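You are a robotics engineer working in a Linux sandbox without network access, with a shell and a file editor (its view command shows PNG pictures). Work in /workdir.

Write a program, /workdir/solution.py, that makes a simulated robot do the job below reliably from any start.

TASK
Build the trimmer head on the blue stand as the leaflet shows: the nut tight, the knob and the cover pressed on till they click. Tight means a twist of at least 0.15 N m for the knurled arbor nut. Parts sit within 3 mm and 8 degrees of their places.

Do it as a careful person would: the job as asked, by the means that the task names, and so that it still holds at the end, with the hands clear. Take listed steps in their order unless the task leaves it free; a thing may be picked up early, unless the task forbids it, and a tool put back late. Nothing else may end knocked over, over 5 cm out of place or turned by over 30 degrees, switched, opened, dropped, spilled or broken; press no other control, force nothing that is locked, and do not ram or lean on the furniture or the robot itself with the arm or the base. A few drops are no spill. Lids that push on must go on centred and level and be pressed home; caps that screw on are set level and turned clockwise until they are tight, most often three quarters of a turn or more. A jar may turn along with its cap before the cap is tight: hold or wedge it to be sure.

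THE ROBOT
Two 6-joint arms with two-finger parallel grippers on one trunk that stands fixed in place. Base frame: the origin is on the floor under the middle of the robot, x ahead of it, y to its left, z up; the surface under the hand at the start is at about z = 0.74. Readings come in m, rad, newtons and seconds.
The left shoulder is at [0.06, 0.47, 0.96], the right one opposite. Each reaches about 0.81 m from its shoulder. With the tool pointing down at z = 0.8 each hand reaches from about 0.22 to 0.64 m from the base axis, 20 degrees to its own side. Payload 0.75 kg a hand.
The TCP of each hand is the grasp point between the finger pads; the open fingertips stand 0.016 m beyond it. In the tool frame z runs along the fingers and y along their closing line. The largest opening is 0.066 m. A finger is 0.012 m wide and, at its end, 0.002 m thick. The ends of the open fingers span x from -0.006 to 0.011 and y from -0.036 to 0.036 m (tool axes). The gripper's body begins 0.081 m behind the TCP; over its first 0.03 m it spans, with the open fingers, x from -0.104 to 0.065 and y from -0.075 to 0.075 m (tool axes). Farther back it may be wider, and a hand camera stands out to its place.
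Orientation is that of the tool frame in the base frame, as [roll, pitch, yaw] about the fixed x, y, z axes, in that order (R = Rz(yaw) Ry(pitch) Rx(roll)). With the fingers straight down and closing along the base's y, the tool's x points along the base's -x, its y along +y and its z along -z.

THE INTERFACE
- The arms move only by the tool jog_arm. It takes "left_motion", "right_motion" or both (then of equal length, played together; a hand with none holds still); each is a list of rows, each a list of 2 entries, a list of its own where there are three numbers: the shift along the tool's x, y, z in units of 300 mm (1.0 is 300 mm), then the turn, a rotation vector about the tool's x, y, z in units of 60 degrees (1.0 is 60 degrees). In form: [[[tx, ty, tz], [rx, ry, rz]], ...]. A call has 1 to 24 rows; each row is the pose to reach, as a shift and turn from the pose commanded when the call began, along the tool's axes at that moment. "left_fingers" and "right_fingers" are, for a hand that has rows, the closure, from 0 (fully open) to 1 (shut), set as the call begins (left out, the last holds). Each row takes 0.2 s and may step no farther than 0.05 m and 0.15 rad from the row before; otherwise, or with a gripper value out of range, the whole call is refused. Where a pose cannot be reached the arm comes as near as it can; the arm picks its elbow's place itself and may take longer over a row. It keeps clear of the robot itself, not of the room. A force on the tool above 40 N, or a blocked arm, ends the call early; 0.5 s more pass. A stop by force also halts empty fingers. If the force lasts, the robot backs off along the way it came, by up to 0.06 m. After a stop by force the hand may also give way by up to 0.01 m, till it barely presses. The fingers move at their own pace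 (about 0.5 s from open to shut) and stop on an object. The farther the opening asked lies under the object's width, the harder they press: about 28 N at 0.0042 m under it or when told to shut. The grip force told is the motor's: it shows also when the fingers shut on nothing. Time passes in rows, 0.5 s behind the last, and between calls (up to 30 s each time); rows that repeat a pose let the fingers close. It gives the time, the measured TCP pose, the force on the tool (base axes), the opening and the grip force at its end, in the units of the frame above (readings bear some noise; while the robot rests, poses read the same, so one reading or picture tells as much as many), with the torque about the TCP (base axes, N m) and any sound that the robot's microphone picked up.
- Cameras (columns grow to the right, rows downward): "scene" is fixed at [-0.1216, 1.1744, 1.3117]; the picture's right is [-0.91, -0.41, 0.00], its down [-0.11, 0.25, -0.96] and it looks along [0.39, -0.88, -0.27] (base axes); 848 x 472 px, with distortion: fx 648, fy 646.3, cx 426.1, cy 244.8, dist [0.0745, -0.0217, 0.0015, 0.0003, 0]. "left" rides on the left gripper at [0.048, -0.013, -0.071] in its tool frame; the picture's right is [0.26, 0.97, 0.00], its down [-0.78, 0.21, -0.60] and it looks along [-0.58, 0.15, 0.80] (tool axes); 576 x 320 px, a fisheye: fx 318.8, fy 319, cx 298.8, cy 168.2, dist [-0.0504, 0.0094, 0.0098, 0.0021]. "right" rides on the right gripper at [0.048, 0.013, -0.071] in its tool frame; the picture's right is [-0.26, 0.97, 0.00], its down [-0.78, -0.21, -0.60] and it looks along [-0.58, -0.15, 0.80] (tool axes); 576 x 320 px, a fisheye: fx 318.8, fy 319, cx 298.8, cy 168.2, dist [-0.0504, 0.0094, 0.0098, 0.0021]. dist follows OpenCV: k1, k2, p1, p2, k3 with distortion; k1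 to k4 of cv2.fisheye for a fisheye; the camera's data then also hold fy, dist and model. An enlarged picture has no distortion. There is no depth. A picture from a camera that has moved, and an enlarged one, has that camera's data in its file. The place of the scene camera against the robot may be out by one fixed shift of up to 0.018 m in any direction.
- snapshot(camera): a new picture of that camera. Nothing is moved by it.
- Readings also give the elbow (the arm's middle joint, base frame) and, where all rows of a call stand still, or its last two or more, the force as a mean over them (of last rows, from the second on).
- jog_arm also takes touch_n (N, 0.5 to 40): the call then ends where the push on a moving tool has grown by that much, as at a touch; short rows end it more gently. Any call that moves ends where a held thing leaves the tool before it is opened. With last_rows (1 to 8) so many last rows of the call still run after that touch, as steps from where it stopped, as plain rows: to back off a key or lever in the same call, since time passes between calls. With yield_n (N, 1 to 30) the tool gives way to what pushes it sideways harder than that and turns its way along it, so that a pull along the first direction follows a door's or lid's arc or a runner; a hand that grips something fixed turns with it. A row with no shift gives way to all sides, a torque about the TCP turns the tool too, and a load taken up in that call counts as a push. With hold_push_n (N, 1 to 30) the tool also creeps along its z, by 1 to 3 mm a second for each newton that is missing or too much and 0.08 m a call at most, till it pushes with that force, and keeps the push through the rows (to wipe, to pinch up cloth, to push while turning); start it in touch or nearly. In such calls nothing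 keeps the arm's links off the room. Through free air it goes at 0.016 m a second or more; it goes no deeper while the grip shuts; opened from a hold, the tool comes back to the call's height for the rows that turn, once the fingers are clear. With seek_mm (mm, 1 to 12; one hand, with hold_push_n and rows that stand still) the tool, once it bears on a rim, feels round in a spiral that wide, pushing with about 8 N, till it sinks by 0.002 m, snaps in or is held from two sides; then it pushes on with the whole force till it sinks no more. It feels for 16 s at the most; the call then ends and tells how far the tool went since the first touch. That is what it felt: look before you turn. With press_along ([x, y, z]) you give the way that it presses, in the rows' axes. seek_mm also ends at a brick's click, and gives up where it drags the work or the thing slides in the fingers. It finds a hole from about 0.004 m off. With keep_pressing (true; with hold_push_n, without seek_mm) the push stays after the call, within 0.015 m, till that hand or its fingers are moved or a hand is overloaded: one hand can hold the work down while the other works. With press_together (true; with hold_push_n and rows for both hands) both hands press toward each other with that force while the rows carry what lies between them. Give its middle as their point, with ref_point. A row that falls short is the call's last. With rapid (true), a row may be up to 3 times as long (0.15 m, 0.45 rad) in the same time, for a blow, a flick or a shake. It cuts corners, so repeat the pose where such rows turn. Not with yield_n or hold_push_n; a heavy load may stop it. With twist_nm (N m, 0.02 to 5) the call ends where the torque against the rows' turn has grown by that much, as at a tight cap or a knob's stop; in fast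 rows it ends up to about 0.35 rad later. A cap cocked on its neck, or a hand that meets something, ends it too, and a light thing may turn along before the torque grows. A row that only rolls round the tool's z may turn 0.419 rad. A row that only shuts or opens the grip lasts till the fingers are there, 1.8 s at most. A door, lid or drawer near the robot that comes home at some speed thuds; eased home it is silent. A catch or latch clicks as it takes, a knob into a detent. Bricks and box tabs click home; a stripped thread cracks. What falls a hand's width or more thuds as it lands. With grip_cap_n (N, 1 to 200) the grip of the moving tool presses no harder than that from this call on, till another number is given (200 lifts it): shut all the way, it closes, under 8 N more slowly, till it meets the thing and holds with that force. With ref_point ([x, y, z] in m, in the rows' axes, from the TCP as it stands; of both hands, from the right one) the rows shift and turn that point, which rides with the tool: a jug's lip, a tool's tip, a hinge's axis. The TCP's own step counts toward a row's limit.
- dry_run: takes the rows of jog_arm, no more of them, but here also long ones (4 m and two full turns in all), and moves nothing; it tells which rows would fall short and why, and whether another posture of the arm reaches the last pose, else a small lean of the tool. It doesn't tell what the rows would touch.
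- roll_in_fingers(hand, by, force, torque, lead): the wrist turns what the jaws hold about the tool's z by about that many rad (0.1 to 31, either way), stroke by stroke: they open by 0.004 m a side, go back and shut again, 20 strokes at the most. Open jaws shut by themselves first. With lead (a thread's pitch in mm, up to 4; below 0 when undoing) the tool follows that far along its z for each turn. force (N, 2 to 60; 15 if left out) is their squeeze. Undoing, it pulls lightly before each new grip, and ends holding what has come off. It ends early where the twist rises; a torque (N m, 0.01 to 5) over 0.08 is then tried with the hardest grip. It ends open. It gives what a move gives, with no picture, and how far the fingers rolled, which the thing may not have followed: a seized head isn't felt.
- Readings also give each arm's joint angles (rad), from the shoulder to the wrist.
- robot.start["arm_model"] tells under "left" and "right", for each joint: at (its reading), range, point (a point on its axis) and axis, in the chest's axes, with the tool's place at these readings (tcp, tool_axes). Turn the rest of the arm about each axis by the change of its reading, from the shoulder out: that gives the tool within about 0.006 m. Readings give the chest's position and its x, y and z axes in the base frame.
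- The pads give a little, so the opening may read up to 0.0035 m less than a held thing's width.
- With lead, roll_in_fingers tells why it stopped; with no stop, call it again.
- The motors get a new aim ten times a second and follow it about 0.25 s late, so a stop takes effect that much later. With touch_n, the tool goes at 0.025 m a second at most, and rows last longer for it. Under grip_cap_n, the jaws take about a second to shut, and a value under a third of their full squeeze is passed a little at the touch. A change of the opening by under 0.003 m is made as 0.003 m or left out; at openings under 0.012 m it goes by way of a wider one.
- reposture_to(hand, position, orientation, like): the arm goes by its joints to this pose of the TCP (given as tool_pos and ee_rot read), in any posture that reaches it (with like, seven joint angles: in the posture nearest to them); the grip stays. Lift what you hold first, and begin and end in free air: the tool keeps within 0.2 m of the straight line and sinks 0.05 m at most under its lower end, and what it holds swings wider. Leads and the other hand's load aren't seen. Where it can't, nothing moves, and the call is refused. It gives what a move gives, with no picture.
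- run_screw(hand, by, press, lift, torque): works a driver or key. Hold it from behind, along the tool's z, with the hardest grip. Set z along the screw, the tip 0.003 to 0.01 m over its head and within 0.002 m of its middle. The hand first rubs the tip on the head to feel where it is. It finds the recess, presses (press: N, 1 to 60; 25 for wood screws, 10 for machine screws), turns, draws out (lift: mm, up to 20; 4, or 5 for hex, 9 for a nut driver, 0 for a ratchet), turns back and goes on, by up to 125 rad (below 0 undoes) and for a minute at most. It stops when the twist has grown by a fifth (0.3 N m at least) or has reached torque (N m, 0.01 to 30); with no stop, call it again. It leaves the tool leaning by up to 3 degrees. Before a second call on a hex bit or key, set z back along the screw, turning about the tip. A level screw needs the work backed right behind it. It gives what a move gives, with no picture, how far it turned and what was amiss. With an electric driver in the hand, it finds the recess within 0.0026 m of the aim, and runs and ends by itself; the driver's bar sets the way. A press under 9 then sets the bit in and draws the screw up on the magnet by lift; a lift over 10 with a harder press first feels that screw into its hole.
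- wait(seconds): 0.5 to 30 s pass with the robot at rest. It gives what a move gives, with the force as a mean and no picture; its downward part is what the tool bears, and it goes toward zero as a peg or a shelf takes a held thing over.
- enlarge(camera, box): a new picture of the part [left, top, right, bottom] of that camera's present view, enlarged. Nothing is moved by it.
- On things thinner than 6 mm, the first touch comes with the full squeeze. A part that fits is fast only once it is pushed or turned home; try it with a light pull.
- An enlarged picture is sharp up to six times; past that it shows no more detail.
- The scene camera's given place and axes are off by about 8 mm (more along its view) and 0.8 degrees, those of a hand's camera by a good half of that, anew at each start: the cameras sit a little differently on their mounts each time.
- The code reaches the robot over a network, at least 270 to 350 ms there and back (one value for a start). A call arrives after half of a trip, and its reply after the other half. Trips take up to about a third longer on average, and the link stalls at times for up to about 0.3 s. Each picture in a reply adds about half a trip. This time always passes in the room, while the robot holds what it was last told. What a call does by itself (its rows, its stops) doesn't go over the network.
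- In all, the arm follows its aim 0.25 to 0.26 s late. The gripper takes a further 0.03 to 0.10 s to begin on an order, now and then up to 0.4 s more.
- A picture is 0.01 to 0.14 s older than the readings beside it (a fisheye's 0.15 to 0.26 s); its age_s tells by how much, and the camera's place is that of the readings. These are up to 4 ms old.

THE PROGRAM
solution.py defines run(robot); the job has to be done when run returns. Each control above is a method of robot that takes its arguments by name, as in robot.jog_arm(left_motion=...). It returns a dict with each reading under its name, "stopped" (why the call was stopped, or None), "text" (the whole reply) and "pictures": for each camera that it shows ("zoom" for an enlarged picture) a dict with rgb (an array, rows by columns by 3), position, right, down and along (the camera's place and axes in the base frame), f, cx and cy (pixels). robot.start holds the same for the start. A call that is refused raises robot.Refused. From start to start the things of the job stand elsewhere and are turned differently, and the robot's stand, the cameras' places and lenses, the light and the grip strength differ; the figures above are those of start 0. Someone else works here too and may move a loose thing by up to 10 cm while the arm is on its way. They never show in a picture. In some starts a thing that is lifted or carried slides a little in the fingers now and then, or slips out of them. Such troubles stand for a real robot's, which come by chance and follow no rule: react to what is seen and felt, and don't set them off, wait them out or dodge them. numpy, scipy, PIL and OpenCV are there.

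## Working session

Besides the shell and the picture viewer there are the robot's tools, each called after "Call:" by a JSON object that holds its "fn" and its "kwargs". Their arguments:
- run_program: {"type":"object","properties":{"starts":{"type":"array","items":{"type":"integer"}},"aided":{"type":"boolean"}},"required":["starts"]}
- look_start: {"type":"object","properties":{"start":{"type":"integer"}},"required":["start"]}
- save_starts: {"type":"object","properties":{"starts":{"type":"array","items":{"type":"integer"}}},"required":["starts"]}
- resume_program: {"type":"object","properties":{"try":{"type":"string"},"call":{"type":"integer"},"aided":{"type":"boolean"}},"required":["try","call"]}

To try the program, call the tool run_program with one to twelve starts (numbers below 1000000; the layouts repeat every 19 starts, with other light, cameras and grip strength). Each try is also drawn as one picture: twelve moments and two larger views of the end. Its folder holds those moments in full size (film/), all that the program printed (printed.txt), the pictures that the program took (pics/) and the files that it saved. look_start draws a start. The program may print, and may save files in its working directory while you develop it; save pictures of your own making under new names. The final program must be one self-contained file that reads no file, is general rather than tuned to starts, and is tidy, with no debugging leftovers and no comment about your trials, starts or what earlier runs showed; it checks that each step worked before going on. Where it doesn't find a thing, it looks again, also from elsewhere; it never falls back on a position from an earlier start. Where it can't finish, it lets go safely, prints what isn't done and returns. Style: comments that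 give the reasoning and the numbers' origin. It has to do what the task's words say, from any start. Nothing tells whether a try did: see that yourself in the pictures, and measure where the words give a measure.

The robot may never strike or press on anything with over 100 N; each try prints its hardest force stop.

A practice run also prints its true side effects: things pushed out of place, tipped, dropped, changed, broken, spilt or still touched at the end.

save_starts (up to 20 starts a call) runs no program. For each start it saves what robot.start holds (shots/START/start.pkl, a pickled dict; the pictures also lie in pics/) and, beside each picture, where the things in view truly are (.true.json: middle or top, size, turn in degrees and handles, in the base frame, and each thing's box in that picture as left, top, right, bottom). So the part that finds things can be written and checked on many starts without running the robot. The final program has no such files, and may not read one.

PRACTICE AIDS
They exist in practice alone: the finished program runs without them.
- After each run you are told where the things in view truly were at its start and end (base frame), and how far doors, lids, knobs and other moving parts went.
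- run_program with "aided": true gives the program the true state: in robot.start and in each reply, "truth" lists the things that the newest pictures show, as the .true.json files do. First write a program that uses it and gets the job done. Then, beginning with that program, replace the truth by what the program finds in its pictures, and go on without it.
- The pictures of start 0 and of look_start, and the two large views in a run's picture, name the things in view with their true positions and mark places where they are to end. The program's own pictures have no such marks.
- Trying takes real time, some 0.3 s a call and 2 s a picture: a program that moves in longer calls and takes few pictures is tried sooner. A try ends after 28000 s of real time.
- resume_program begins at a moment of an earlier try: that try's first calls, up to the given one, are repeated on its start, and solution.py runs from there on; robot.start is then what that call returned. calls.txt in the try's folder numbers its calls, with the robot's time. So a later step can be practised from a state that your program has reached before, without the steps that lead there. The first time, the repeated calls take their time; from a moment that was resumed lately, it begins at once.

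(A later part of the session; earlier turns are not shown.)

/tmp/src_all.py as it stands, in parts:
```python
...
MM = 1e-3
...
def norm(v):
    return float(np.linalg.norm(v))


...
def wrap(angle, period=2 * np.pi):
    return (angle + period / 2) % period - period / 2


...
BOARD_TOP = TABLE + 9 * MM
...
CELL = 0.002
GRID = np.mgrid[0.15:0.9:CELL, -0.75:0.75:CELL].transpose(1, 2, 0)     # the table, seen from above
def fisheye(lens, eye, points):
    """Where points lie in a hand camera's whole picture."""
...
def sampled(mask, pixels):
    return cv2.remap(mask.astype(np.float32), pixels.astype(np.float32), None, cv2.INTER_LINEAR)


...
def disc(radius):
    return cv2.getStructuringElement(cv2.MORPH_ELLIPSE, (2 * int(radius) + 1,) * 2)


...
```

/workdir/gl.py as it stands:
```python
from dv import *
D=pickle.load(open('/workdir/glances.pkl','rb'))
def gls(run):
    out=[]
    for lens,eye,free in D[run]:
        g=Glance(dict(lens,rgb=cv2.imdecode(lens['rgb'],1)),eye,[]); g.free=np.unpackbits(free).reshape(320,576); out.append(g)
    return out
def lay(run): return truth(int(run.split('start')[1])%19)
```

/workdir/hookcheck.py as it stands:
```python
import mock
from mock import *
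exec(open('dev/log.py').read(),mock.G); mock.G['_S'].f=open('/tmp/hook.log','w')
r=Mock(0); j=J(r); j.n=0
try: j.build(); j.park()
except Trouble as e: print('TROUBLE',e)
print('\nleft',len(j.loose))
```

```bash
cd /workdir && cat src/50_terrain.py src/00_head.py; cat t35.py; cat dv.py
```

```text
# ------------------------------------------------------------------------ free space

def hand_body():
    """Points on the gripper's body, its camera and the wrist, from the fingertips. The first
    two blocks are the body's given bounds."""
    blocks = [(-107, 62, 75, 98), (-107, 62, 75, 130), (30, 62, 30, 80), (-45, 45, 45, 217)]
    return MM * np.array([(x, y, -back) for far, near, side, back in blocks
                          for x in np.linspace(far, near, (near - far) // 20 + 2)
                          for y in np.linspace(-side, side, side // 10 + 2)])


HAND_BODY = hand_body()


class Terrain:
    """A map, in cells of 1 mm, of the heights that the hand has to stay above.

    The hand comes and goes plumb, so what is clear at the bottom is clear all the way."""

    CORNER, SIZE = np.array([0.0, -0.85]), (950, 1700)

    def __init__(self, things, outline):
        z = np.full(self.SIZE, TABLE, np.float32)
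        for shape, T in things:
            points = apply(T, shape.skin)
            np.maximum.at(z, self.cells(points), points[:, 2].astype(np.float32))
        self.outline = outline
        # The leaflet (0.27 m high, leaning back by 20 degrees) and the baskets stand at least
        # 25 mm beyond the work's outline, never on the robot's side of it.
        beyond = self.distances(np.vstack([outline, [(0, -0.7, 0), (0, 0.7, 0)]]))
        z = np.maximum(z, TABLE + np.clip((beyond - 0.025) / 0.35, 0, 0.27))
        z[:195] = np.maximum(z[:195], 0.84)     # the robot's own platform
        self.maps = {0: z}

    def heights(self, points, margin):
        """The greatest height within a margin (mm) of each point."""
        if margin not in self.maps:
            self.maps[margin] = cv2.dilate(self.maps[0], disc(margin))
        return self.maps[margin][self.cells(points)]

    def cells(self, points):
        cells = ((points[..., :2] - self.CORNER) / MM + 0.5).astype(np.int32)
        return tuple(np.clip(cells[..., k], 0, self.SIZE[k] - 1) for k in range(2))

    def distances(self, points):
        """A map of the distance to the points' convex hull."""
        outside = np.ones(self.SIZE, np.uint8)
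        cv2.fillConvexPoly(outside, cv2.convexHull(np.column_stack(self.cells(points)[::-1])), 0)
        return cv2.distanceTransform(outside, cv2.DIST_L2, 5) * np.float32(MM)

    @cached_property
    def outside(self):
        """A map of the distance from the work's outline."""
        return self.distances(self.outline)

    def room(self, poses, points, margin):
        """At each pose, the least height of these points of the hand over the map."""
        rooms = []
        for first in range(0, len(poses), 500):
            T = poses[first:first + 500]
            P = points @ T[:, :3, :3].transpose(0, 2, 1) + T[:, None, :3, 3]
            rooms.append((P[..., 2] - self.heights(P, margin)).min(1))
        return np.concatenate(rooms + [[]])

    def sunk(self, shape, T):
        """How far an error of seeing has put a part's underside below what it rests on."""
        points = apply(T, shape.skin)
        underside = points[points[:, 2] < points[:, 2].min() + 0.5 * MM]
        return np.clip(np.median(self.heights(underside, 0) - underside[:, 2]), 0, 5 * MM)

    def cost(self, poses, opening):
        """Infinite where the hand would touch something, 1 where a finger comes within 5 mm."""
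        fingers = Fingers(opening).skin
        cost = np.where(self.room(poses, HAND_BODY, 5) < 2 * MM, np.inf, 0)
        for margin, worse in (5, 1), (1, np.inf):
            test = np.flatnonzero(cost == (worse > 1))
            cost[test[self.room(poses[test], fingers, margin) < 0]] = worse
        return cost

    def spots(self, radius, arms):
        """Level free places for a part, those that both arms reach best first."""
        points = np.mgrid[0.24:0.8:0.01, -0.6:0.6:0.01, 0:1].reshape(3, -1).T
        # The table is sure to go on for 0.1 m round the work's outline.
        points = points[self.outside[self.cells(points)] < 0.05]
        round_it = np.array([share * (radius + 0.01) * flat(a) for share in np.linspace(0, 1, 6)
                             for a in np.arange(0, 2 * np.pi, 0.2)])
        heights = self.heights(points[:, None] + round_it, 5)
        points[:, 2] = heights[:, 0]
        points = points[(np.ptp(heights, axis=1) < MM) & (points[:, 2] < BOARD_TOP + MM)]
        spots = []
        for point in points[np.argsort(np.max([arm.distance(points) for arm in arms], 0))]:
            if all(norm(point - other) > 0.03 + 0.002 * len(spots) for other in spots):
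                spots.append(point)
        return spots[:18]

"""Builds the trimmer head on the blue stand.

The leaflet's order: housing on the stand's key, washer, nut, two eyelets, spring,
spool, knob, cover.

The arms read their pose several degrees wrong and their joints stick, while the fits
have about a millimetre of play. So each part has an edge model that is fitted to
enlarged pictures of the hand cameras, and each grasp and each fit is steered by where
part, fingers and seat lie to one another in such pictures.

Poses are 4 x 4 matrices in metres and radians; the part models are in millimetres.
"""
from collections import namedtuple
from contextlib import suppress
from functools import cached_property
from itertools import product

import cv2
import numpy as np
from scipy.optimize import least_squares
from scipy.spatial.transform import Rotation

MM = 1e-3
DEG = np.pi / 180
UP = np.array([0.0, 0.0, 1.0])
TABLE = 0.74


class Trouble(Exception):
    """A step did not work out; the text says what was seen or felt."""


# ----------------------------------------------------------------------------- poses

def rot(v):
    """Rotation matrix of a rotation vector."""
    return cv2.Rodrigues(np.asarray(v, float))[0]


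def rotvec(R):
    return Rotation.from_matrix(R).as_rotvec()


def pose(R=None, p=(0, 0, 0)):
    T = np.eye(4)
    T[:3, 3] = p
    if R is not None:
        T[:3, :3] = R
    return T


def inv(T):
    return pose(T[:3, :3].T, -T[:3, :3].T @ T[:3, 3])


def apply(T, points):
    return np.asarray(points) @ T[:3, :3].T + T[:3, 3]


def shift(x=0.0, y=0.0, z=0.0):
    return pose(None, (x, y, z))


def spin(angle):
    return pose(rot(UP * angle))


def raised(T, height):
    return shift(z=height) @ T


def norm(v):
    return float(np.linalg.norm(v))


def unit(v):
    return np.asarray(v, float) / max(norm(v), 1e-12)


def wrap(angle, period=2 * np.pi):
    return (angle + period / 2) % period - period / 2


def between(a, b):
    """The angle between two directions."""
    return float(np.arccos(np.clip(unit(a) @ unit(b), -1, 1)))


def swing(a, b):
    """The least rotation that takes direction a to direction b."""
    return rot(unit(np.cross(a, b)) * between(a, b))


def heading(v):
    return float(np.arctan2(v[1], v[0]))


def flat(angle):
    return np.array([np.cos(angle), np.sin(angle), 0.0])


def levelled(T):
    return shift(*T[:3, 3]) @ spin(heading(T[:, 0]))


def nudged(T, d):
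    """T shifted by d[:3] and turned about its own origin by d[3:], both in outer axes."""
    return pose(rot(d[3:]) @ T[:3, :3], T[:3, 3] + d[:3])


def gap(A, B):
    """The d for which nudged(A, d) is B."""
    return np.r_[B[:3, 3] - A[:3, 3], rotvec(B[:3, :3] @ A[:3, :3].T)]

from dv import *
import re
def glances(run,k=7):
    L=[int(m) for m in re.findall(r'glance pic (\d+)',open(f'runs/{run}/log.txt').read().split('examine')[0])][-6:]
    F=sorted(glob.glob(f'/workdir/runs/{run}/pics/*.png'),key=lambda f:int(f.split('/')[-1].split('_')[0]))
    out=[]; A=arms_of(run.split('start')[1]); obs={'left':[],'right':[]}
    qof=lambda side,e:A[side].solve((e@inv(MOUNTS[side]))[None])[0][0]
    for f in sorted(glob.glob(f'runs/{run}/o_*.pkl')):
        o=pickle.load(open(f,'rb'))
        if o['pic']>L[-1] and 2+o['pic']<len(F):
            j=json.load(open(F[2+o['pic']].replace('.png','.json'))); e=eye_of(j); side='left' if (inv(o['sc'][0][1])@o['eye'])[1,3]<0 else 'right'
            if len(obs[side])<14 and abs(j['f']-o['f'])<1: obs[side].append((qof(side,e),o['eye']))
    for side,a in A.items():
        def res(x):
            a.offsets=x[:6]; a.mount=nudged(MOUNTS[side],x[6:]); return np.r_[x*.01,np.concatenate([gap(a.eye(q),e)*[1,1,1,.3,.3,.3] for q,e in obs[side]])]
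        res(least_squares(res,np.zeros(12)).x)
    for n in L:
        d=pic(F[2+n]); e=eye_of(d); side='left' if 'left' in F[2+n] else 'right'
        e=A[side].eye(qof(side,e)); out.append(Glance(d,e,[(Fingers(OPEN),e@inv(MOUNTS[side])@TIP)]))
    return out
if __name__=='__main__':
    rows=[]
    for run in '035_start387','035_start383':
        G=glances(run)
        for g in G[0],G[3]:
            r,b,v=g.tints; im=g.lens['rgb'][:,:,::-1].copy(); m=COLOURS['green'](r,b,v); im2=im.copy(); im2[m]=(0,255,0)
            h=np.histogram2d(b.ravel(),r.ravel(),(320,400),((-.6,.68),(-.8,.8)))[0]; h=cv2.cvtColor(np.clip(np.log1p(h)*60,0,255).astype(np.uint8),cv2.COLOR_GRAY2BGR)
            cv2.circle(h,(int((-.28+.8)*250),int((.23+.6)*250)),int(.055*250),(0,255,0))
            cv2.rectangle(h,(int((-.3+.8)*250),int((.285+.6)*250)),(int((-.1+.8)*250),int((.43+.6)*250)),(0,0,255))
            rows.append(np.hstack([im,im2,h]))
    cv2.imwrite('m.png',np.vstack(rows))
"""dev helpers"""
import glob,json,pickle,cv2,numpy as np,sys,time
np.set_printoptions(precision=4,suppress=True,linewidth=170)
from mont import mont
from truth import truth
def load_src(upto='99'):
    g={}
    src=''.join(open(f).read() for f in sorted(glob.glob('/workdir/src/*.py')) if f.split('/')[-1][:2]<=upto)
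    open('/tmp/src_all.py','w').write(src)
    exec(compile(src,'/tmp/src_all.py','exec'),g); return g
globals().update({k:v for k,v in load_src().items() if not k.startswith('__')})
def pic(path):
    d=json.load(open(path.replace('.png','.json'))); d['rgb']=cv2.imread(path)[:,:,::-1].copy(); return d
def eye_of(d):
    return pose(Rotation.from_matrix(np.array([d['right'],d['down'],d['along']]).T).as_matrix(),d['position'])
def view(run,n):
    d=pic(glob.glob(f'/workdir/runs/{run}*/pics/{n:03d}_zoom.png')[0]); return View(d,eye_of(d))
def draw(v,items,scale=1,text='',gain=1):
    im=cv2.resize(np.clip(v.rgb[:,:,::-1].astype(float)*gain,0,255).astype(np.uint8),None,fx=scale,fy=scale,interpolation=cv2.INTER_CUBIC)
    for it in items:
        sh,T=it[:2]; sc=it[2] if len(it)>2 else ()
        P,D=seen_edges(v,sh,T,sc)
        if not len(P): continue
        uv,n=outline(v,T,P,D); o,c=v.crossings(uv,n,3); ok=(c*np.exp(-.5*(o/1.3)**2)).max(1)>.4
        for p,k in zip(uv,ok): cv2.circle(im,tuple(np.round(((p+.5)*scale-.5)*8).astype(int)),10,(0,255,0) if k else (0,0,255),-1,cv2.LINE_AA,3)
    cv2.putText(im,text,(4,16),0,.5,(0,255,255),1,cv2.LINE_AA)
    return im
def shape_fit(make,par,obs,free=None,rounds=(6,4,3,3),screens=None):
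    """obs: list of [view,T]; fits dimensions and poses together"""
    from scipy.optimize import least_squares
    par=dict(par); free=free or list(par)
    for reach in rounds:
        sh=make(**par); data=[]
        for i,ob in enumerate(obs):
            v,T=ob[:2]; sc=ob[2] if len(ob)>2 else ()
            T=ob[1]=refine(v,sh,T,firmness(.02,.2,.2 if sh.fold else 1e-3,T[:3,2]),sc,(reach,3)).T
            eye=apply(inv(T),v.eye[:3,3])/MM; P,D=sh.edges(eye); Pv,_=seen_edges(v,sh,T,sc)
            idx=np.array([np.abs(P*MM-p).sum(1).argmin() for p in Pv])
            uv,n=outline(v,T,P[idx]*MM,D[idx]); o,c=v.crossings(uv,n,reach)
            like=c*np.exp(-.5*(o/(reach/2))**2); k=like.argmax(1); r=np.arange(len(k))
            dP=[]
            for f in free:
                p2=dict(par); p2[f]+=1e-4; P2=make(**p2).edges(eye)[0]
                dP.append((P2-P)[idx]/1e-4 if len(P2)==len(P) else 0*P[idx])
            data.append((v,T,P[idx],np.array(dP),uv+n*o[r,k][:,None],n,np.sqrt(like[r,k])))
        m=len(free)
        def res(x):
            out=[x[:m]*2]
            for i,(v,T,P,dP,tg,n,w) in enumerate(data):
                d=x[m+6*i:m+6*i+6]; Q=P+np.tensordot(x[:m],dP,1)
                out+=[((v.project(apply(nudged(T,d*1e-3),Q*MM))-tg)*n).sum(1)*w,d*1e-3,[0 if sh.fold else d[3:]@T[:3,2]*100]]
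            return np.concatenate(out)
        s=least_squares(res,np.zeros(m+6*len(obs)),loss='soft_l1',f_scale=.7)
        for f,d in zip(free,s.x): par[f]+=d
        for i,ob in enumerate(obs): ob[1]=nudged(ob[1],s.x[m+6*i:m+6*i+6]*1e-3)
    sd=np.sqrt(np.diag(np.linalg.pinv(s.jac.T@s.jac)))[:m]
    print(', '.join(f'{f}={par[f]:.2f}(±{e:.2f})' for f,e in zip(free,sd)))
    return par
import inspect
def defaults(f): return {k:v.default for k,v in inspect.signature(f).parameters.items()}
def dataset(name,runs='007'):
    out=[]
    for f in sorted(glob.glob(f'/workdir/runs/{runs}_*/data.pkl')):
        data,model=pickle.load(open(f,'rb'))
        for d in data:
            if d['name']==name:
                p=dict(d['pic']); p['rgb']=cv2.imdecode(p['rgb'],1); d['v']=View(p,eye_of(p)); d['run']=f.split('/')[-2]; d['model']=model; out.append(d)
    return out
def tpose(t,h):
    return pose(rot(UP*t['yaw']*DEG),np.array(t['centre'])-[0,0,h*MM/2])
class _R: pass
def arms_of(start):
    r=_R(); r.start=pickle.load(open(f'/workdir/shots/{int(start)%19}/start.pkl','rb')); return {s:Arm(r,s) for s in('left','right')}
def caldata(name):
    cal=pickle.load(open('/workdir/cal007.pkl','rb')); D=dataset(name); A={}
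    for d in D:
        a=A.setdefault(d['run'],None) or arms_of(d['run'].split('start')[1]); A[d['run']]=a; a=a[d['arm']]
        a.offsets,a.mount,a.fingertips=cal[d['run'],d['arm']]; d['v'].eye=a.eye(d['q']); d['sc']=[(Fingers(d['w']),a.tips(d['q']))]
    return D
def shape_fit2(make,par,obs,free,rounds=(6,4,3,3),level=True):
    """obs: dicts v,P(pose),sc,group; views of a group share their pose to 0.5 mm"""
    par=dict(par); m=len(free); G=sorted({o['group'] for o in obs})
    for reach in rounds:
        sh=make(**par); sh2=[make(**dict(par,**{f:par[f]+1e-4})) for f in free]; N=m+6*len(obs); H=np.zeros((N,N)); b=np.zeros(N)
        H[:m,:m]+=np.eye(m)*.5
        for i,o in enumerate(obs):
            v=o['v']; f=refine(v,sh,o['P'],firmness(.001,.01,.1 if sh.fold else 1e-3,o['P'][:3,2]),o['sc'],(reach,)); T=o['P']=f.T; o['score']=f.score
            eye=apply(inv(T),v.eye[:3,3])/MM; P,D=sh.edges(eye); Pv,_=seen_edges(v,sh,T,o['sc'])
            idx=np.array([np.abs(P*MM-p).sum(1).argmin() for p in Pv]); uv,n=outline(v,T,P[idx]*MM,D[idx]); of,c=v.crossings(uv,n,reach)
            like=c*np.exp(-.5*(of/(reach/2.2))**2); k=like.argmax(1); r=np.arange(len(k)); w=like[r,k]/4; e=of[r,k]; J=[]
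            for s2 in sh2:
                P2=s2.edges(eye)[0]; J.append(((v.project(apply(T,P2[idx]*MM))-uv)*n).sum(1)/1e-4 if len(P2)==len(P) else 0*e)
            for d in np.eye(6)*1e-6: J.append(((v.project(apply(nudged(T,d),P[idx]*MM))-uv)*n).sum(1)/1e-6)
            J=np.array(J).T; I=np.r_[np.arange(m),m+6*i+np.arange(6)]; H[np.ix_(I,I)]+=J.T@(w[:,None]*J); b[I]+=J.T@(w*e)
            I=I[m:]; H[np.ix_(I,I)]+=firmness(.02,.2,.2 if sh.fold else 1e-3,T[:3,2])
            if o.get('level'): H[I[3:5],I[3:5]]+=1/.004**2; b[I[3:5]]+=np.cross(T[:3,2],UP)[:2]/.004**2
        for g in G:
            ids=[i for i,o in enumerate(obs) if o['group']==g]; C=(np.eye(len(ids))-1/len(ids))/.0005**2
            for k in range(3):
                I=m+6*np.array(ids)+k; H[np.ix_(I,I)]+=C; b[I]-=C@[obs[i]['P'][k,3] for i in ids]
        x=np.linalg.solve(H,b)
        for f,d in zip(free,x): par[f]+=d
        for i,o in enumerate(obs): o['P']=nudged(o['P'],x[m+6*i:m+6*i+6])
    print(', '.join(f'{f}={par[f]:.2f}(±{e:.2f})' for f,e in zip(free,np.sqrt(np.diag(np.linalg.inv(H))))))
    print('scores',' '.join('%.2f'%o['score'] for o in obs),'z',[round(float(np.mean([o['P'][2,3] for o in obs if o['group']==g])),4) for g in G])
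    return par
def survey_data(run):
    data,cal=pickle.load(open(run+'/data.pkl','rb')); A=arms_of(run.split('start')[1])
    for s,a in A.items(): a.offsets,a.mount,a.fingertips=cal[s]
    for d in data:
        a=A[d['side']]; p=dict(d['pic']); p['rgb']=cv2.imdecode(p['rgb'],1); d['v']=View(p,a.eye(d['q'])); d['sc']=[(Fingers(d['w']),a.tips(d['q']))]; d['arm']=a
    return data
SH={s.name:s for s in (STAND,HOUSING,WASHER,NUT,EYELET,SPRING,SPOOL,KNOB,COVER)}
def oview(run,n):
    """view, pose, screens of overlay n of a run folder like 030_start9"""
    o=pickle.load(open(f'/workdir/runs/{run}/o_{n:04d}.pkl','rb'))
    d=pic(sorted(glob.glob(f'/workdir/runs/{run}/pics/*.png'),key=lambda f:int(f.split('/')[-1].split('_')[0]))[2+o['pic']]); assert abs(d['f']-o['f'])<1,(d['f'],o['f'])
    sc=[(SH[s] if isinstance(s,str) else Fingers(2*s*MM),t) for s,t in o['sc']]
    return View(d,o['eye']),o['T'],sc
```

```bash
cd /workdir && cat > t41.py <<'EOF'
from gl import *
print(len(D), sorted(D)[:3])
def masks(G):
    green=0; wood=0; seen=0
    P=np.dstack([GRID,np.full(GRID.shape[:2],BOARD_TOP)])
    for g in G:
        r,b,v=g.tints; uv=fisheye(g.lens,g.eye,P)
        m=(r+.5*b<-.105)&(r>-.36)&(b>.1)&(b<.29)&(v>-.5)&(g.lens['rgb'].max(2)<250)
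        w=(np.hypot(r,b)<.1)
        green=green+sampled(m*g.free,uv); wood=wood+sampled(w*g.free,uv); seen=seen+sampled(g.free,uv)
    s=np.maximum(seen,1); return green/s,wood/s,seen
if __name__=='__main__':
    ims=[]
    for run in sys.argv[1:]:
        g,w,s=masks(gls(run)); im=np.dstack([(s>0)*60,g*255,w*255]).astype(np.uint8)[::-1,::-1].copy(); cv2.putText(im,run,(4,16),0,.5,(255,255,255)); ims.append(cv2.resize(im,None,fx=.65,fy=.65,interpolation=cv2.INTER_AREA))
    cv2.imwrite('m.png',np.vstack([np.hstack(ims[i:i+3]) for i in range(0,len(ims),3)]))
EOF
python3 t41.py 036_start{570,571,572,573,574,575,577,578,583,584,586,588} 035_start{387,383,380}
```

```text
72 ['031_start0', '031_start1', '031_start11']
```

View /workdir/m.png

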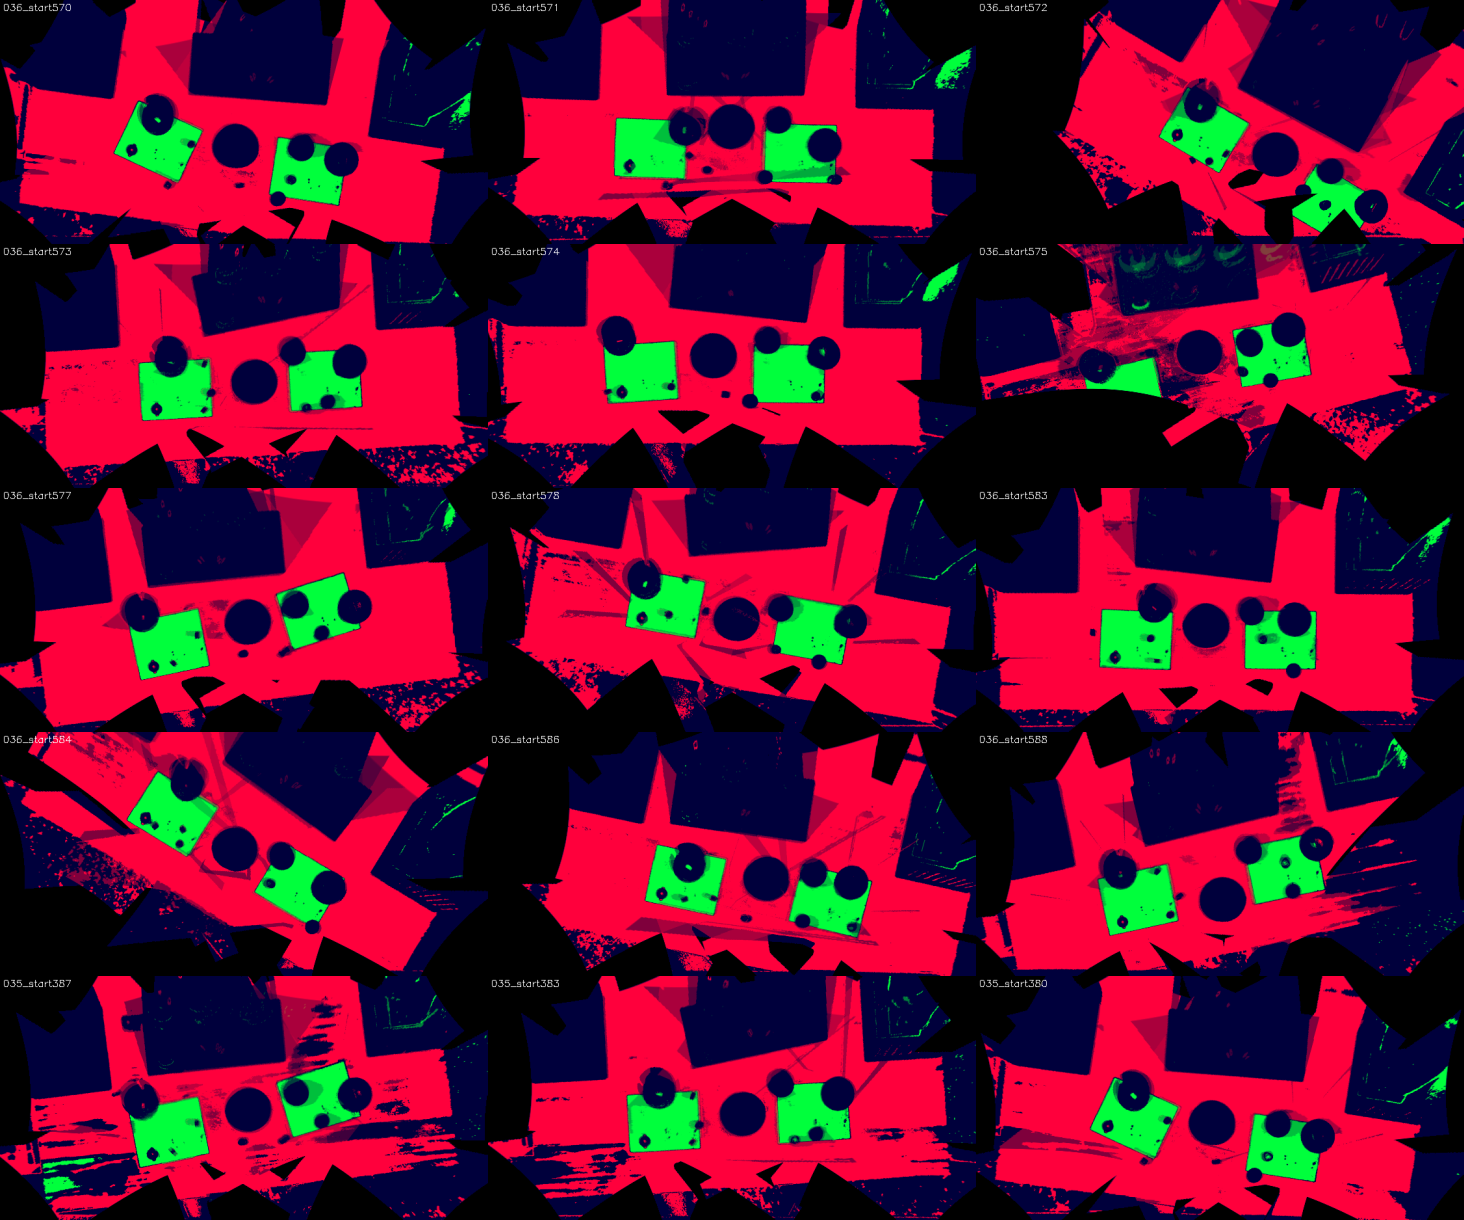

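```bash
cd /workdir && cat > t42.py <<'EOF'
from t41 import *
def tmpl(g,w,n=2):
    score=(g-w).astype(np.float32); out=[]
    for k in range(n):
        best=[]
        for deg in np.arange(0,180,2.):
            K=np.zeros((151,151),np.float32); cv2.fillConvexPoly(K,np.round(cv2.boxPoints(((75,75),(90,110),-deg))*16).astype(np.int32),1,8,4)
            m=cv2.filter2D(score,-1,K/K.sum(),borderType=cv2.BORDER_CONSTANT); i=np.unravel_index(m.argmax(),m.shape); best.append((m[i],deg,i))
        s,deg,i=max(best); out.append((s,GRID[i],deg)); cv2.circle(score,(int(i[1]),int(i[0])),70,-1,-1)
    return out
E=[];F=[]
for run in sorted(D):
    g,w,s=masks(gls(run)); tb=[t for t in lay(run) if 'board' in t['name']]; out=[]
    mask = cv2.morphologyEx((g > 0.3).astype(np.uint8), cv2.MORPH_OPEN, disc(3))
    count, labels = cv2.connectedComponents(mask); n=0
    for label in range(1, count):
        cells = GRID[labels == label]
        if len(cells) * CELL ** 2 > 0.006:
            middle, sides, degrees = cv2.minAreaRect((cells / MM).astype(np.float32)); middle=np.array(middle)*MM
            t=min(tb,key=lambda t:norm(middle-t['centre'][:2])); a=degrees+90*np.argmax(sides); n+=1
            e=np.array([max(sides)-219,min(sides)-179,wrap(a-t['yaw'],180),norm(middle-t['centre'][:2])*1e3]); E.append(e)
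            if (np.abs(e)>[10,10,4,12]).any(): out.append(f"{e.round()} area {len(cells)*CELL**2:.3f}")
    for sc,xy,deg in tmpl(g,w):
        t=min(tb,key=lambda t:norm(xy-t['centre'][:2])); e=np.array([sc,wrap(deg-t['yaw'],180),norm(xy-t['centre'][:2])*1e3]); F.append(e)
        if sc<.5 or abs(e[1])>3 or e[2]>12: out.append(f'T{e.round(2)}')
    if out or n!=2: print(run,n,*out)
print(np.percentile(np.abs(E),[50,90],0),np.percentile(np.abs(F),[0,10,50,90,100],0))
EOF
time python3 t42.py
```

```text
72 ['031_start0', '031_start1', '031_start11']
031_start0 2 [-2.  0. -2. 13.] area 0.028 T[ 0.71 -2.   12.17] T[ 0.64 -1.   12.81]
031_start9 2 T[ 0.49 -2.    9.06]
032_start2 2 [-5. -2.  6.  6.] area 0.021 T[ 0.46 -2.    7.07]
033_start199 2 T[ 0.5  -2.    7.07]
033_start200 2 T[0.49 1.   4.47]
034_start211 2 [-7. -1. 11.  8.] area 0.021 T[ 0.49 -2.    7.07]
035_start382 2 [-6. -5. 14. 10.] area 0.021 T[ 0.49 -2.    7.07]
036_start572 2 [-4. -3.  6.  7.] area 0.021
036_start575 2 [ 14. -63. -20.  62.] area 0.015 T[ 0.36 -1.    5.  ]
[[1.5395 1.1536 0.5303 4.7519]
 [5.0815 3.2584 1.8024 8.3871]] [[ 0.3551  0.      1.    ]
 [ 0.5604  0.      2.    ]
 [ 0.7034  1.      4.1231]
 [ 0.8098  2.      8.4136]
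 [ 0.8291  2.     12.8062]]
real	3m40.038s
user	3m34.767s
sys	0m1.773s
```

```bash
cd /workdir && grep -n "slab\|BOARD\|BATTEN\|LANE" src/*.py dev/log.py mock.py | grep -v BOARD_TOP; grep -n "find_boards\|boards" dev/log.py mock.py hookcheck.py; sed -n 1,221p src/15_parts.py
```

```text
src/15_parts.py:137:def slab(name, x, y, z):
src/15_parts.py:147:BATTEN = slab("batten", 10, 44, 8)
src/15_parts.py:148:LANE = slab("lane", 170, 170, 12)       # room that is kept free round the stand
src/25_colour.py:89:            boards.append((slab("board", *np.add(sides, 2), 9),
src/80_job.py:262:            self.carry(part, [], [(LANE, shift(*share * way) @ self.head.T) for share in (0, 0.5, 1)])
mock.py:37:            if n=='board': s.boards.append((slab('board',222,182,9),shift(c[0],c[1],TABLE)@spin(t['yaw']*DEG)))
dev/log.py:79:_wrap(Bench,'survey',None,lambda st,r,s:_log('  boards',[(np.array(b.boxes[0][1][:2])*2,T[:2,3]*1e3,round(heading(T[:,0])/DEG)) for b,T in s.boards],[(t['centre'],t['yaw']) for t in _S.truth.get('board',[])]))
mock.py:37:            if n=='board': s.boards.append((slab('board',222,182,9),shift(c[0],c[1],TABLE)@spin(t['yaw']*DEG)))
mock.py:44:        s.outline=np.vstack([s.outline]+[apply(T,sh.skin[::41]) for sh,T in s.boards])

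# The sizes below were measured by fitting the models to pictures taken from many sides.

def stand_shape():
    s = Shape("stand", "blue", 2.5, fold=2)
    for r, z in (65.7, 2), (65.7, 14), (63.7, 16), (20.75, 16), (20.75, 29.4), (20.3, 30):
        s.ring(r, z)
    s.walls = [(20.75, 16, 29.4)]
    s.spacing = 1.2
    s.ring(3.95, 51.45)
    for x, y, z in (11, 5.95, 30), (11, 5.95, 33.4), (9.95, 4.95, 34.4):     # the key
        s.rectangle(x, y, z)
    s.tubes = [(0, 65.7, 0, 14), (0, 63.7, 0, 16), (0, 20.75, 0, 29.4), (0, 20.3, 0, 30),
               (0, 5, 0, 50.4), (0, 3.95, 0, 51.45)]
    s.boxes = [((-11, -5.95, 0), (11, 5.95, 33.4)), ((-9.95, -4.95, 0), (9.95, 4.95, 34.4))]
    return s


def housing_shape():
    """A cup with the key's hole in its floor and a slot at either end of its x."""
    s = Shape("housing", "grey", 2.2, fold=2)
    for r, z in (47.8, 42), (44.9, 42), (47.75, 0), (43.8, 5):
        s.ring(r, z, keep=lambda a: np.abs(np.sin(a)) > 0.3)
    s.spacing = 1.3
    for z in 0, 5:
        s.rectangle(11.4, 6.43, z)
    for x in -47.3, -43.35, 43.35, 47.3:
        s.path((x, 6.35, 39), (x, 6.35, 12.9), (x, -6.35, 12.9), (x, -6.35, 39))
    s.tubes = [(0, 47.75, 0, 5), (44.9, 47.75, 0, 42), (43.8, 47.75, 0, 40.5)]
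    s.cuts = [((-11.4, -6.43, -5), (11.4, 6.43, 6)), ((-60, -6.35, 12.9), (60, 6.35, 60))]
    return s


def washer_shape():
    s = Shape("washer", "grey", 1.0, rests=(UPRIGHT, UPSIDE_DOWN))
    s.either_end = True
    for r, z in (15.9, 3), (15.9, 0), (5.4, 3), (5.4, 0.65):
        s.ring(r, z)
    s.tubes = [(5.4, 15.9, 0.6, 3), (6, 15.9, 0, 3)]
    return s


def nut_shape():
    """Its bore is countersunk at the bottom."""
    s = Shape("nut", "brass", 0.9, rests=(UPRIGHT, UPSIDE_DOWN, *ON_X))
    s.ends_alike = True
    for r, z in (9.87, 16), (9.87, 0), (5.26, 16), (5.26, 1.05), (6.3, 0):
        s.ring(r, z)
    s.walls = [(10.16, 1, 15)]
    s.tubes = [(5.26, 10.16, 1, 15), (5.26, 9.87, 1, 16), (6.3, 9.87, 0, 16)]
    return s


def eyelet_shape():
    """An H in section; its two faces look along x, and its grooves widen at the bottom."""
    s = Shape("eyelet", "brass", 0.9, fold=2, rests=(UPRIGHT, UPSIDE_DOWN, *ON_X, *ON_Y))
    s.ends_alike = True
    a = np.arange(20) * np.pi / 10
    for i in 1, -1:
        s.path((i * 5, -9, 20), (i * 5, 9, 20))
        s.path((-2.45, i * 6, 20), (2.45, i * 6, 20))
        s.path((i * 5, -9, 0), (i * 5, 9, 0), (i * 3.3, 9, 0), (i * 3.3, -9, 0), (i * 5, -9, 0))
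        for j in 1, -1:
            s.path((i * 5, j * 9, 0), (i * 5, j * 9, 20), (i * 2.45, j * 9, 20), (i * 2.45, j * 6, 20))
            s.path((i * 2.45, j * 9, 20), (i * 2.45, j * 9, 1.5))
        for r in 2.4, 4.8:      # the boss on the face and the dark hole in it
            s.add(np.c_[0 * a + i * 5.65, r * np.cos(a), 10 + r * np.sin(a)],
                  np.c_[0 * a, -np.sin(a), np.cos(a)])
    s.rectangle(2.45, 5.2, 0)
    s.boxes = [((-5, -9, 0), (-3.3, 9, 20)), ((3.3, -9, 0), (5, 9, 20)),
               ((-5, -9, 1.5), (-2.45, 9, 20)), ((2.45, -9, 1.5), (5, 9, 20)),
               ((-5, -6, 1.5), (5, 6, 20)), ((-2.45, -5.2, 0), (2.45, 5.2, 20))]
    return s


class Spring(Shape):
    """Six turns of wire, closer at the ends. Its edges are the wire's two outlines."""

    RADIUS, WIRE = 12.35, 0.95
    TURNS, HEIGHTS = [0, 1, 5, 6], [1.05, 3.2, 24.8, 26.95]

    def __init__(self):
        super().__init__("spring", "wire", 3, fold=1, rests=(UPRIGHT, UPSIDE_DOWN, *ON_X))
        self.either_end = True
        self.sure = 0.33    # the shiny wire mirrors what is behind it, so fewer edges show
        t = (np.arange(150) + 0.5) / 25
        a = 2 * np.pi * t
        wire = np.c_[self.RADIUS * np.cos(a), self.RADIUS * np.sin(a), np.interp(t, self.TURNS, self.HEIGHTS)]
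        self.add(wire, [unit(d) for d in np.gradient(wire, axis=0)])
        self.tubes = [(self.RADIUS - self.WIRE, self.RADIUS + self.WIRE, 0, 28)]

    def edges(self, eye):
        aside = np.cross(self.tangents, eye - self.points)
        aside *= self.WIRE / np.linalg.norm(aside, axis=1, keepdims=True)
        return np.vstack([self.points + aside, self.points - aside]), np.vstack([self.tangents] * 2)

    def hides(self, P, grow):
        near = self.holds(P)
        x, y, z = P[near].T
        turns = (np.arctan2(y, x) / (2 * np.pi) % 1)[:, None] + np.arange(6)
        rise = np.abs(z[:, None] - np.interp(turns, self.TURNS, self.HEIGHTS)).min(1)
        near[near] = np.hypot(np.hypot(x, y) - self.RADIUS, rise) < self.WIRE + grow / 3
        return near


def spool_shape():
    s = Shape("spool", "black", 2)
    for r, z in (37.8, 0.2), (37.8, 3), (37.8, 18.1), (37.8, 21), (18.85, 21), (18.85, 41.5):
        s.ring(r, z)
    s.walls = [(18.85, 21, 41.5)]
    s.spacing = 1.3
    for r, z in (7.86, 41.5), (7.86, 48.35), (6.46, 50):      # the peg
        s.ring(r, z)
    s.tubes = [(0, 37.8, 0, 3), (0, 33, 0, 21), (0, 37.8, 18.1, 21), (0, 18.85, 0, 41.5),
               (0, 7.86, 0, 48.35), (0, 6.46, 0, 50)]
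    return s


def knob_shape():
    s = Shape("knob", "purple", 1.5)
    s.ring(16.76, 20.7)
    s.ring(19.73, 0.9)
    s.walls, s.brows = [(19.73, 1, 15.7)], [(19.73, 15.7)]
    s.tubes = [(0, 19.73, 0.9, 15.7), (0, 16.76, 0, 20.7)]
    return s


def cover_shape():
    s = Shape("cover", "purple", 2)
    for r, z in (48.8, 8.4), (48.8, 10), (26.35, 10), (26.35, 24), (21.3, 24), (21.3, 8.4):
        s.ring(r, z)
    s.walls = [(26.35, 10, 24)]
    s.tubes = [(21.3, 48.8, 8.4, 10), (21.3, 26.35, 8.4, 24), (41, 43.5, 0, 9)]
    return s


def slab(name, x, y, z):
    s = Shape(name, None, 1, fold=2)
    s.boxes = [((-x / 2, -y / 2, 0), (x / 2, y / 2, z))]
    return s


STAND, HOUSING, WASHER, NUT = stand_shape(), housing_shape(), washer_shape(), nut_shape()
EYELET, SPRING, SPOOL, KNOB, COVER = eyelet_shape(), Spring(), spool_shape(), knob_shape(), cover_shape()
# The parts lie on and round two green boards; the washer lies across a batten on one of them.
BOARD_TOP = TABLE + 9 * MM
BATTEN = slab("batten", 10, 44, 8)
LANE = slab("lane", 170, 170, 12)       # room that is kept free round the stand


class Head(Shape):
    """The stand with the parts that sit on it: (shape, pose on the stand) pairs. Guests are
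    parts whose seating is still to be seen; they only hide the others."""

    def __init__(self, members, guests=()):
        # Only the key and the empty slots show how the head is turned.
        super().__init__("stand", "blue", 1, fold=2 - [shape for shape, _ in members].count(EYELET))
        self.round = not self.fold
        self.members, self.solids = members, [*members, *guests]
        self.radius = STAND.radius
        self.skin = np.vstack([apply(T, shape.skin) for shape, T in self.solids])
        self.height = self.skin[:, 2].max()

    def place(self, shape):
        return next(T for member, T in self.members if member is shape)

    def edges(self, eye):
        points, tangents = [], []
        for shape, T in self.members:
            if shape in (STAND, HOUSING, COVER):    # the others are small or sit loosely
                P, D = shape.edges(apply(inv(T), eye * MM) / MM)
                points.append(apply(T, P * MM) / MM)
                tangents.append(D @ T[:3, :3].T)
        return np.vstack(points), np.vstack(tangents)

    def hides(self, P, grow):
        near = (np.hypot(P[..., 0], P[..., 1]) < self.radius / MM + 1) & (P[..., 2] < self.height / MM + 1)
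        Q = P[near] * MM
        near[near] = np.any([shape.hides(apply(inv(T), Q) / MM, grow) for shape, T in self.solids], 0)
        return near


class Fingers(Shape):
    """Both fingers at an opening (m), in the frame of their tips: two hollow wedges."""

    def __init__(self, opening):
        super().__init__("fingers", "black", 1.3, fold=1)
        self.half = opening / MM / 2
        self.height, self.extent = 0, 0.12
        for side in (-1, 1):
            def corner(x, z, out=0.0):
                return x, side * (self.half + out - 0.097 * z), z
            self.path(corner(-22.65, -51), corner(-5.05, 0), corner(5.05, 0), corner(14.25, -46))
            self.path(corner(-12.61, -51), corner(-1.08, -17.78), corner(4.62, -46))
            self.path(corner(5.05, 0, 1.65), corner(14.53, -46, 16.95))

    @staticmethod
    def section(back):
        """A wedge's bounds in x, and in y outward from the pad, so far behind its tip."""
        return -5.05 - 0.345 * back, 5.05 + 0.2 * back, 0.097 * back, 1.65 + 0.38 * back

    @cached_property
    def skin(self):
        back = np.r_[0:60:2.5, 60:100:8]
        far, near, inner, outer = self.section(back)
        near = near + np.interp(back, [42, 55, 75, 100], [0, 15, 12, 0])       # the knuckle
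        lines = [(x, y) for x in (far, near) for y in (inner, outer)] + [(0 * back, outer)]
        return np.vstack([np.c_[x, side * (self.half + y), -back] for side in (-1, 1) for x, y in lines]) * MM

    @cached_property
    def lumps(self):
        _, y, z = self.skin.T
        return [self.skin[(side * y > 0) & half] for side in (-1, 1) for half in (z > -0.043, z < -0.042)]

    def holds(self, P, grow=0.0):
        x, y, back = P[..., 0], np.abs(P[..., 1]) - self.half, -P[..., 2]
        far, near, inner, outer = self.section(back)
        wedge = (x > far - grow) & (x < near + grow)
        knuckle = np.hypot(x - 16, back - 60) < 15 + grow
        return (back > -grow) & (back < 100) & (wedge | knuckle) & (y > inner - grow) & (y < outer + grow)
```

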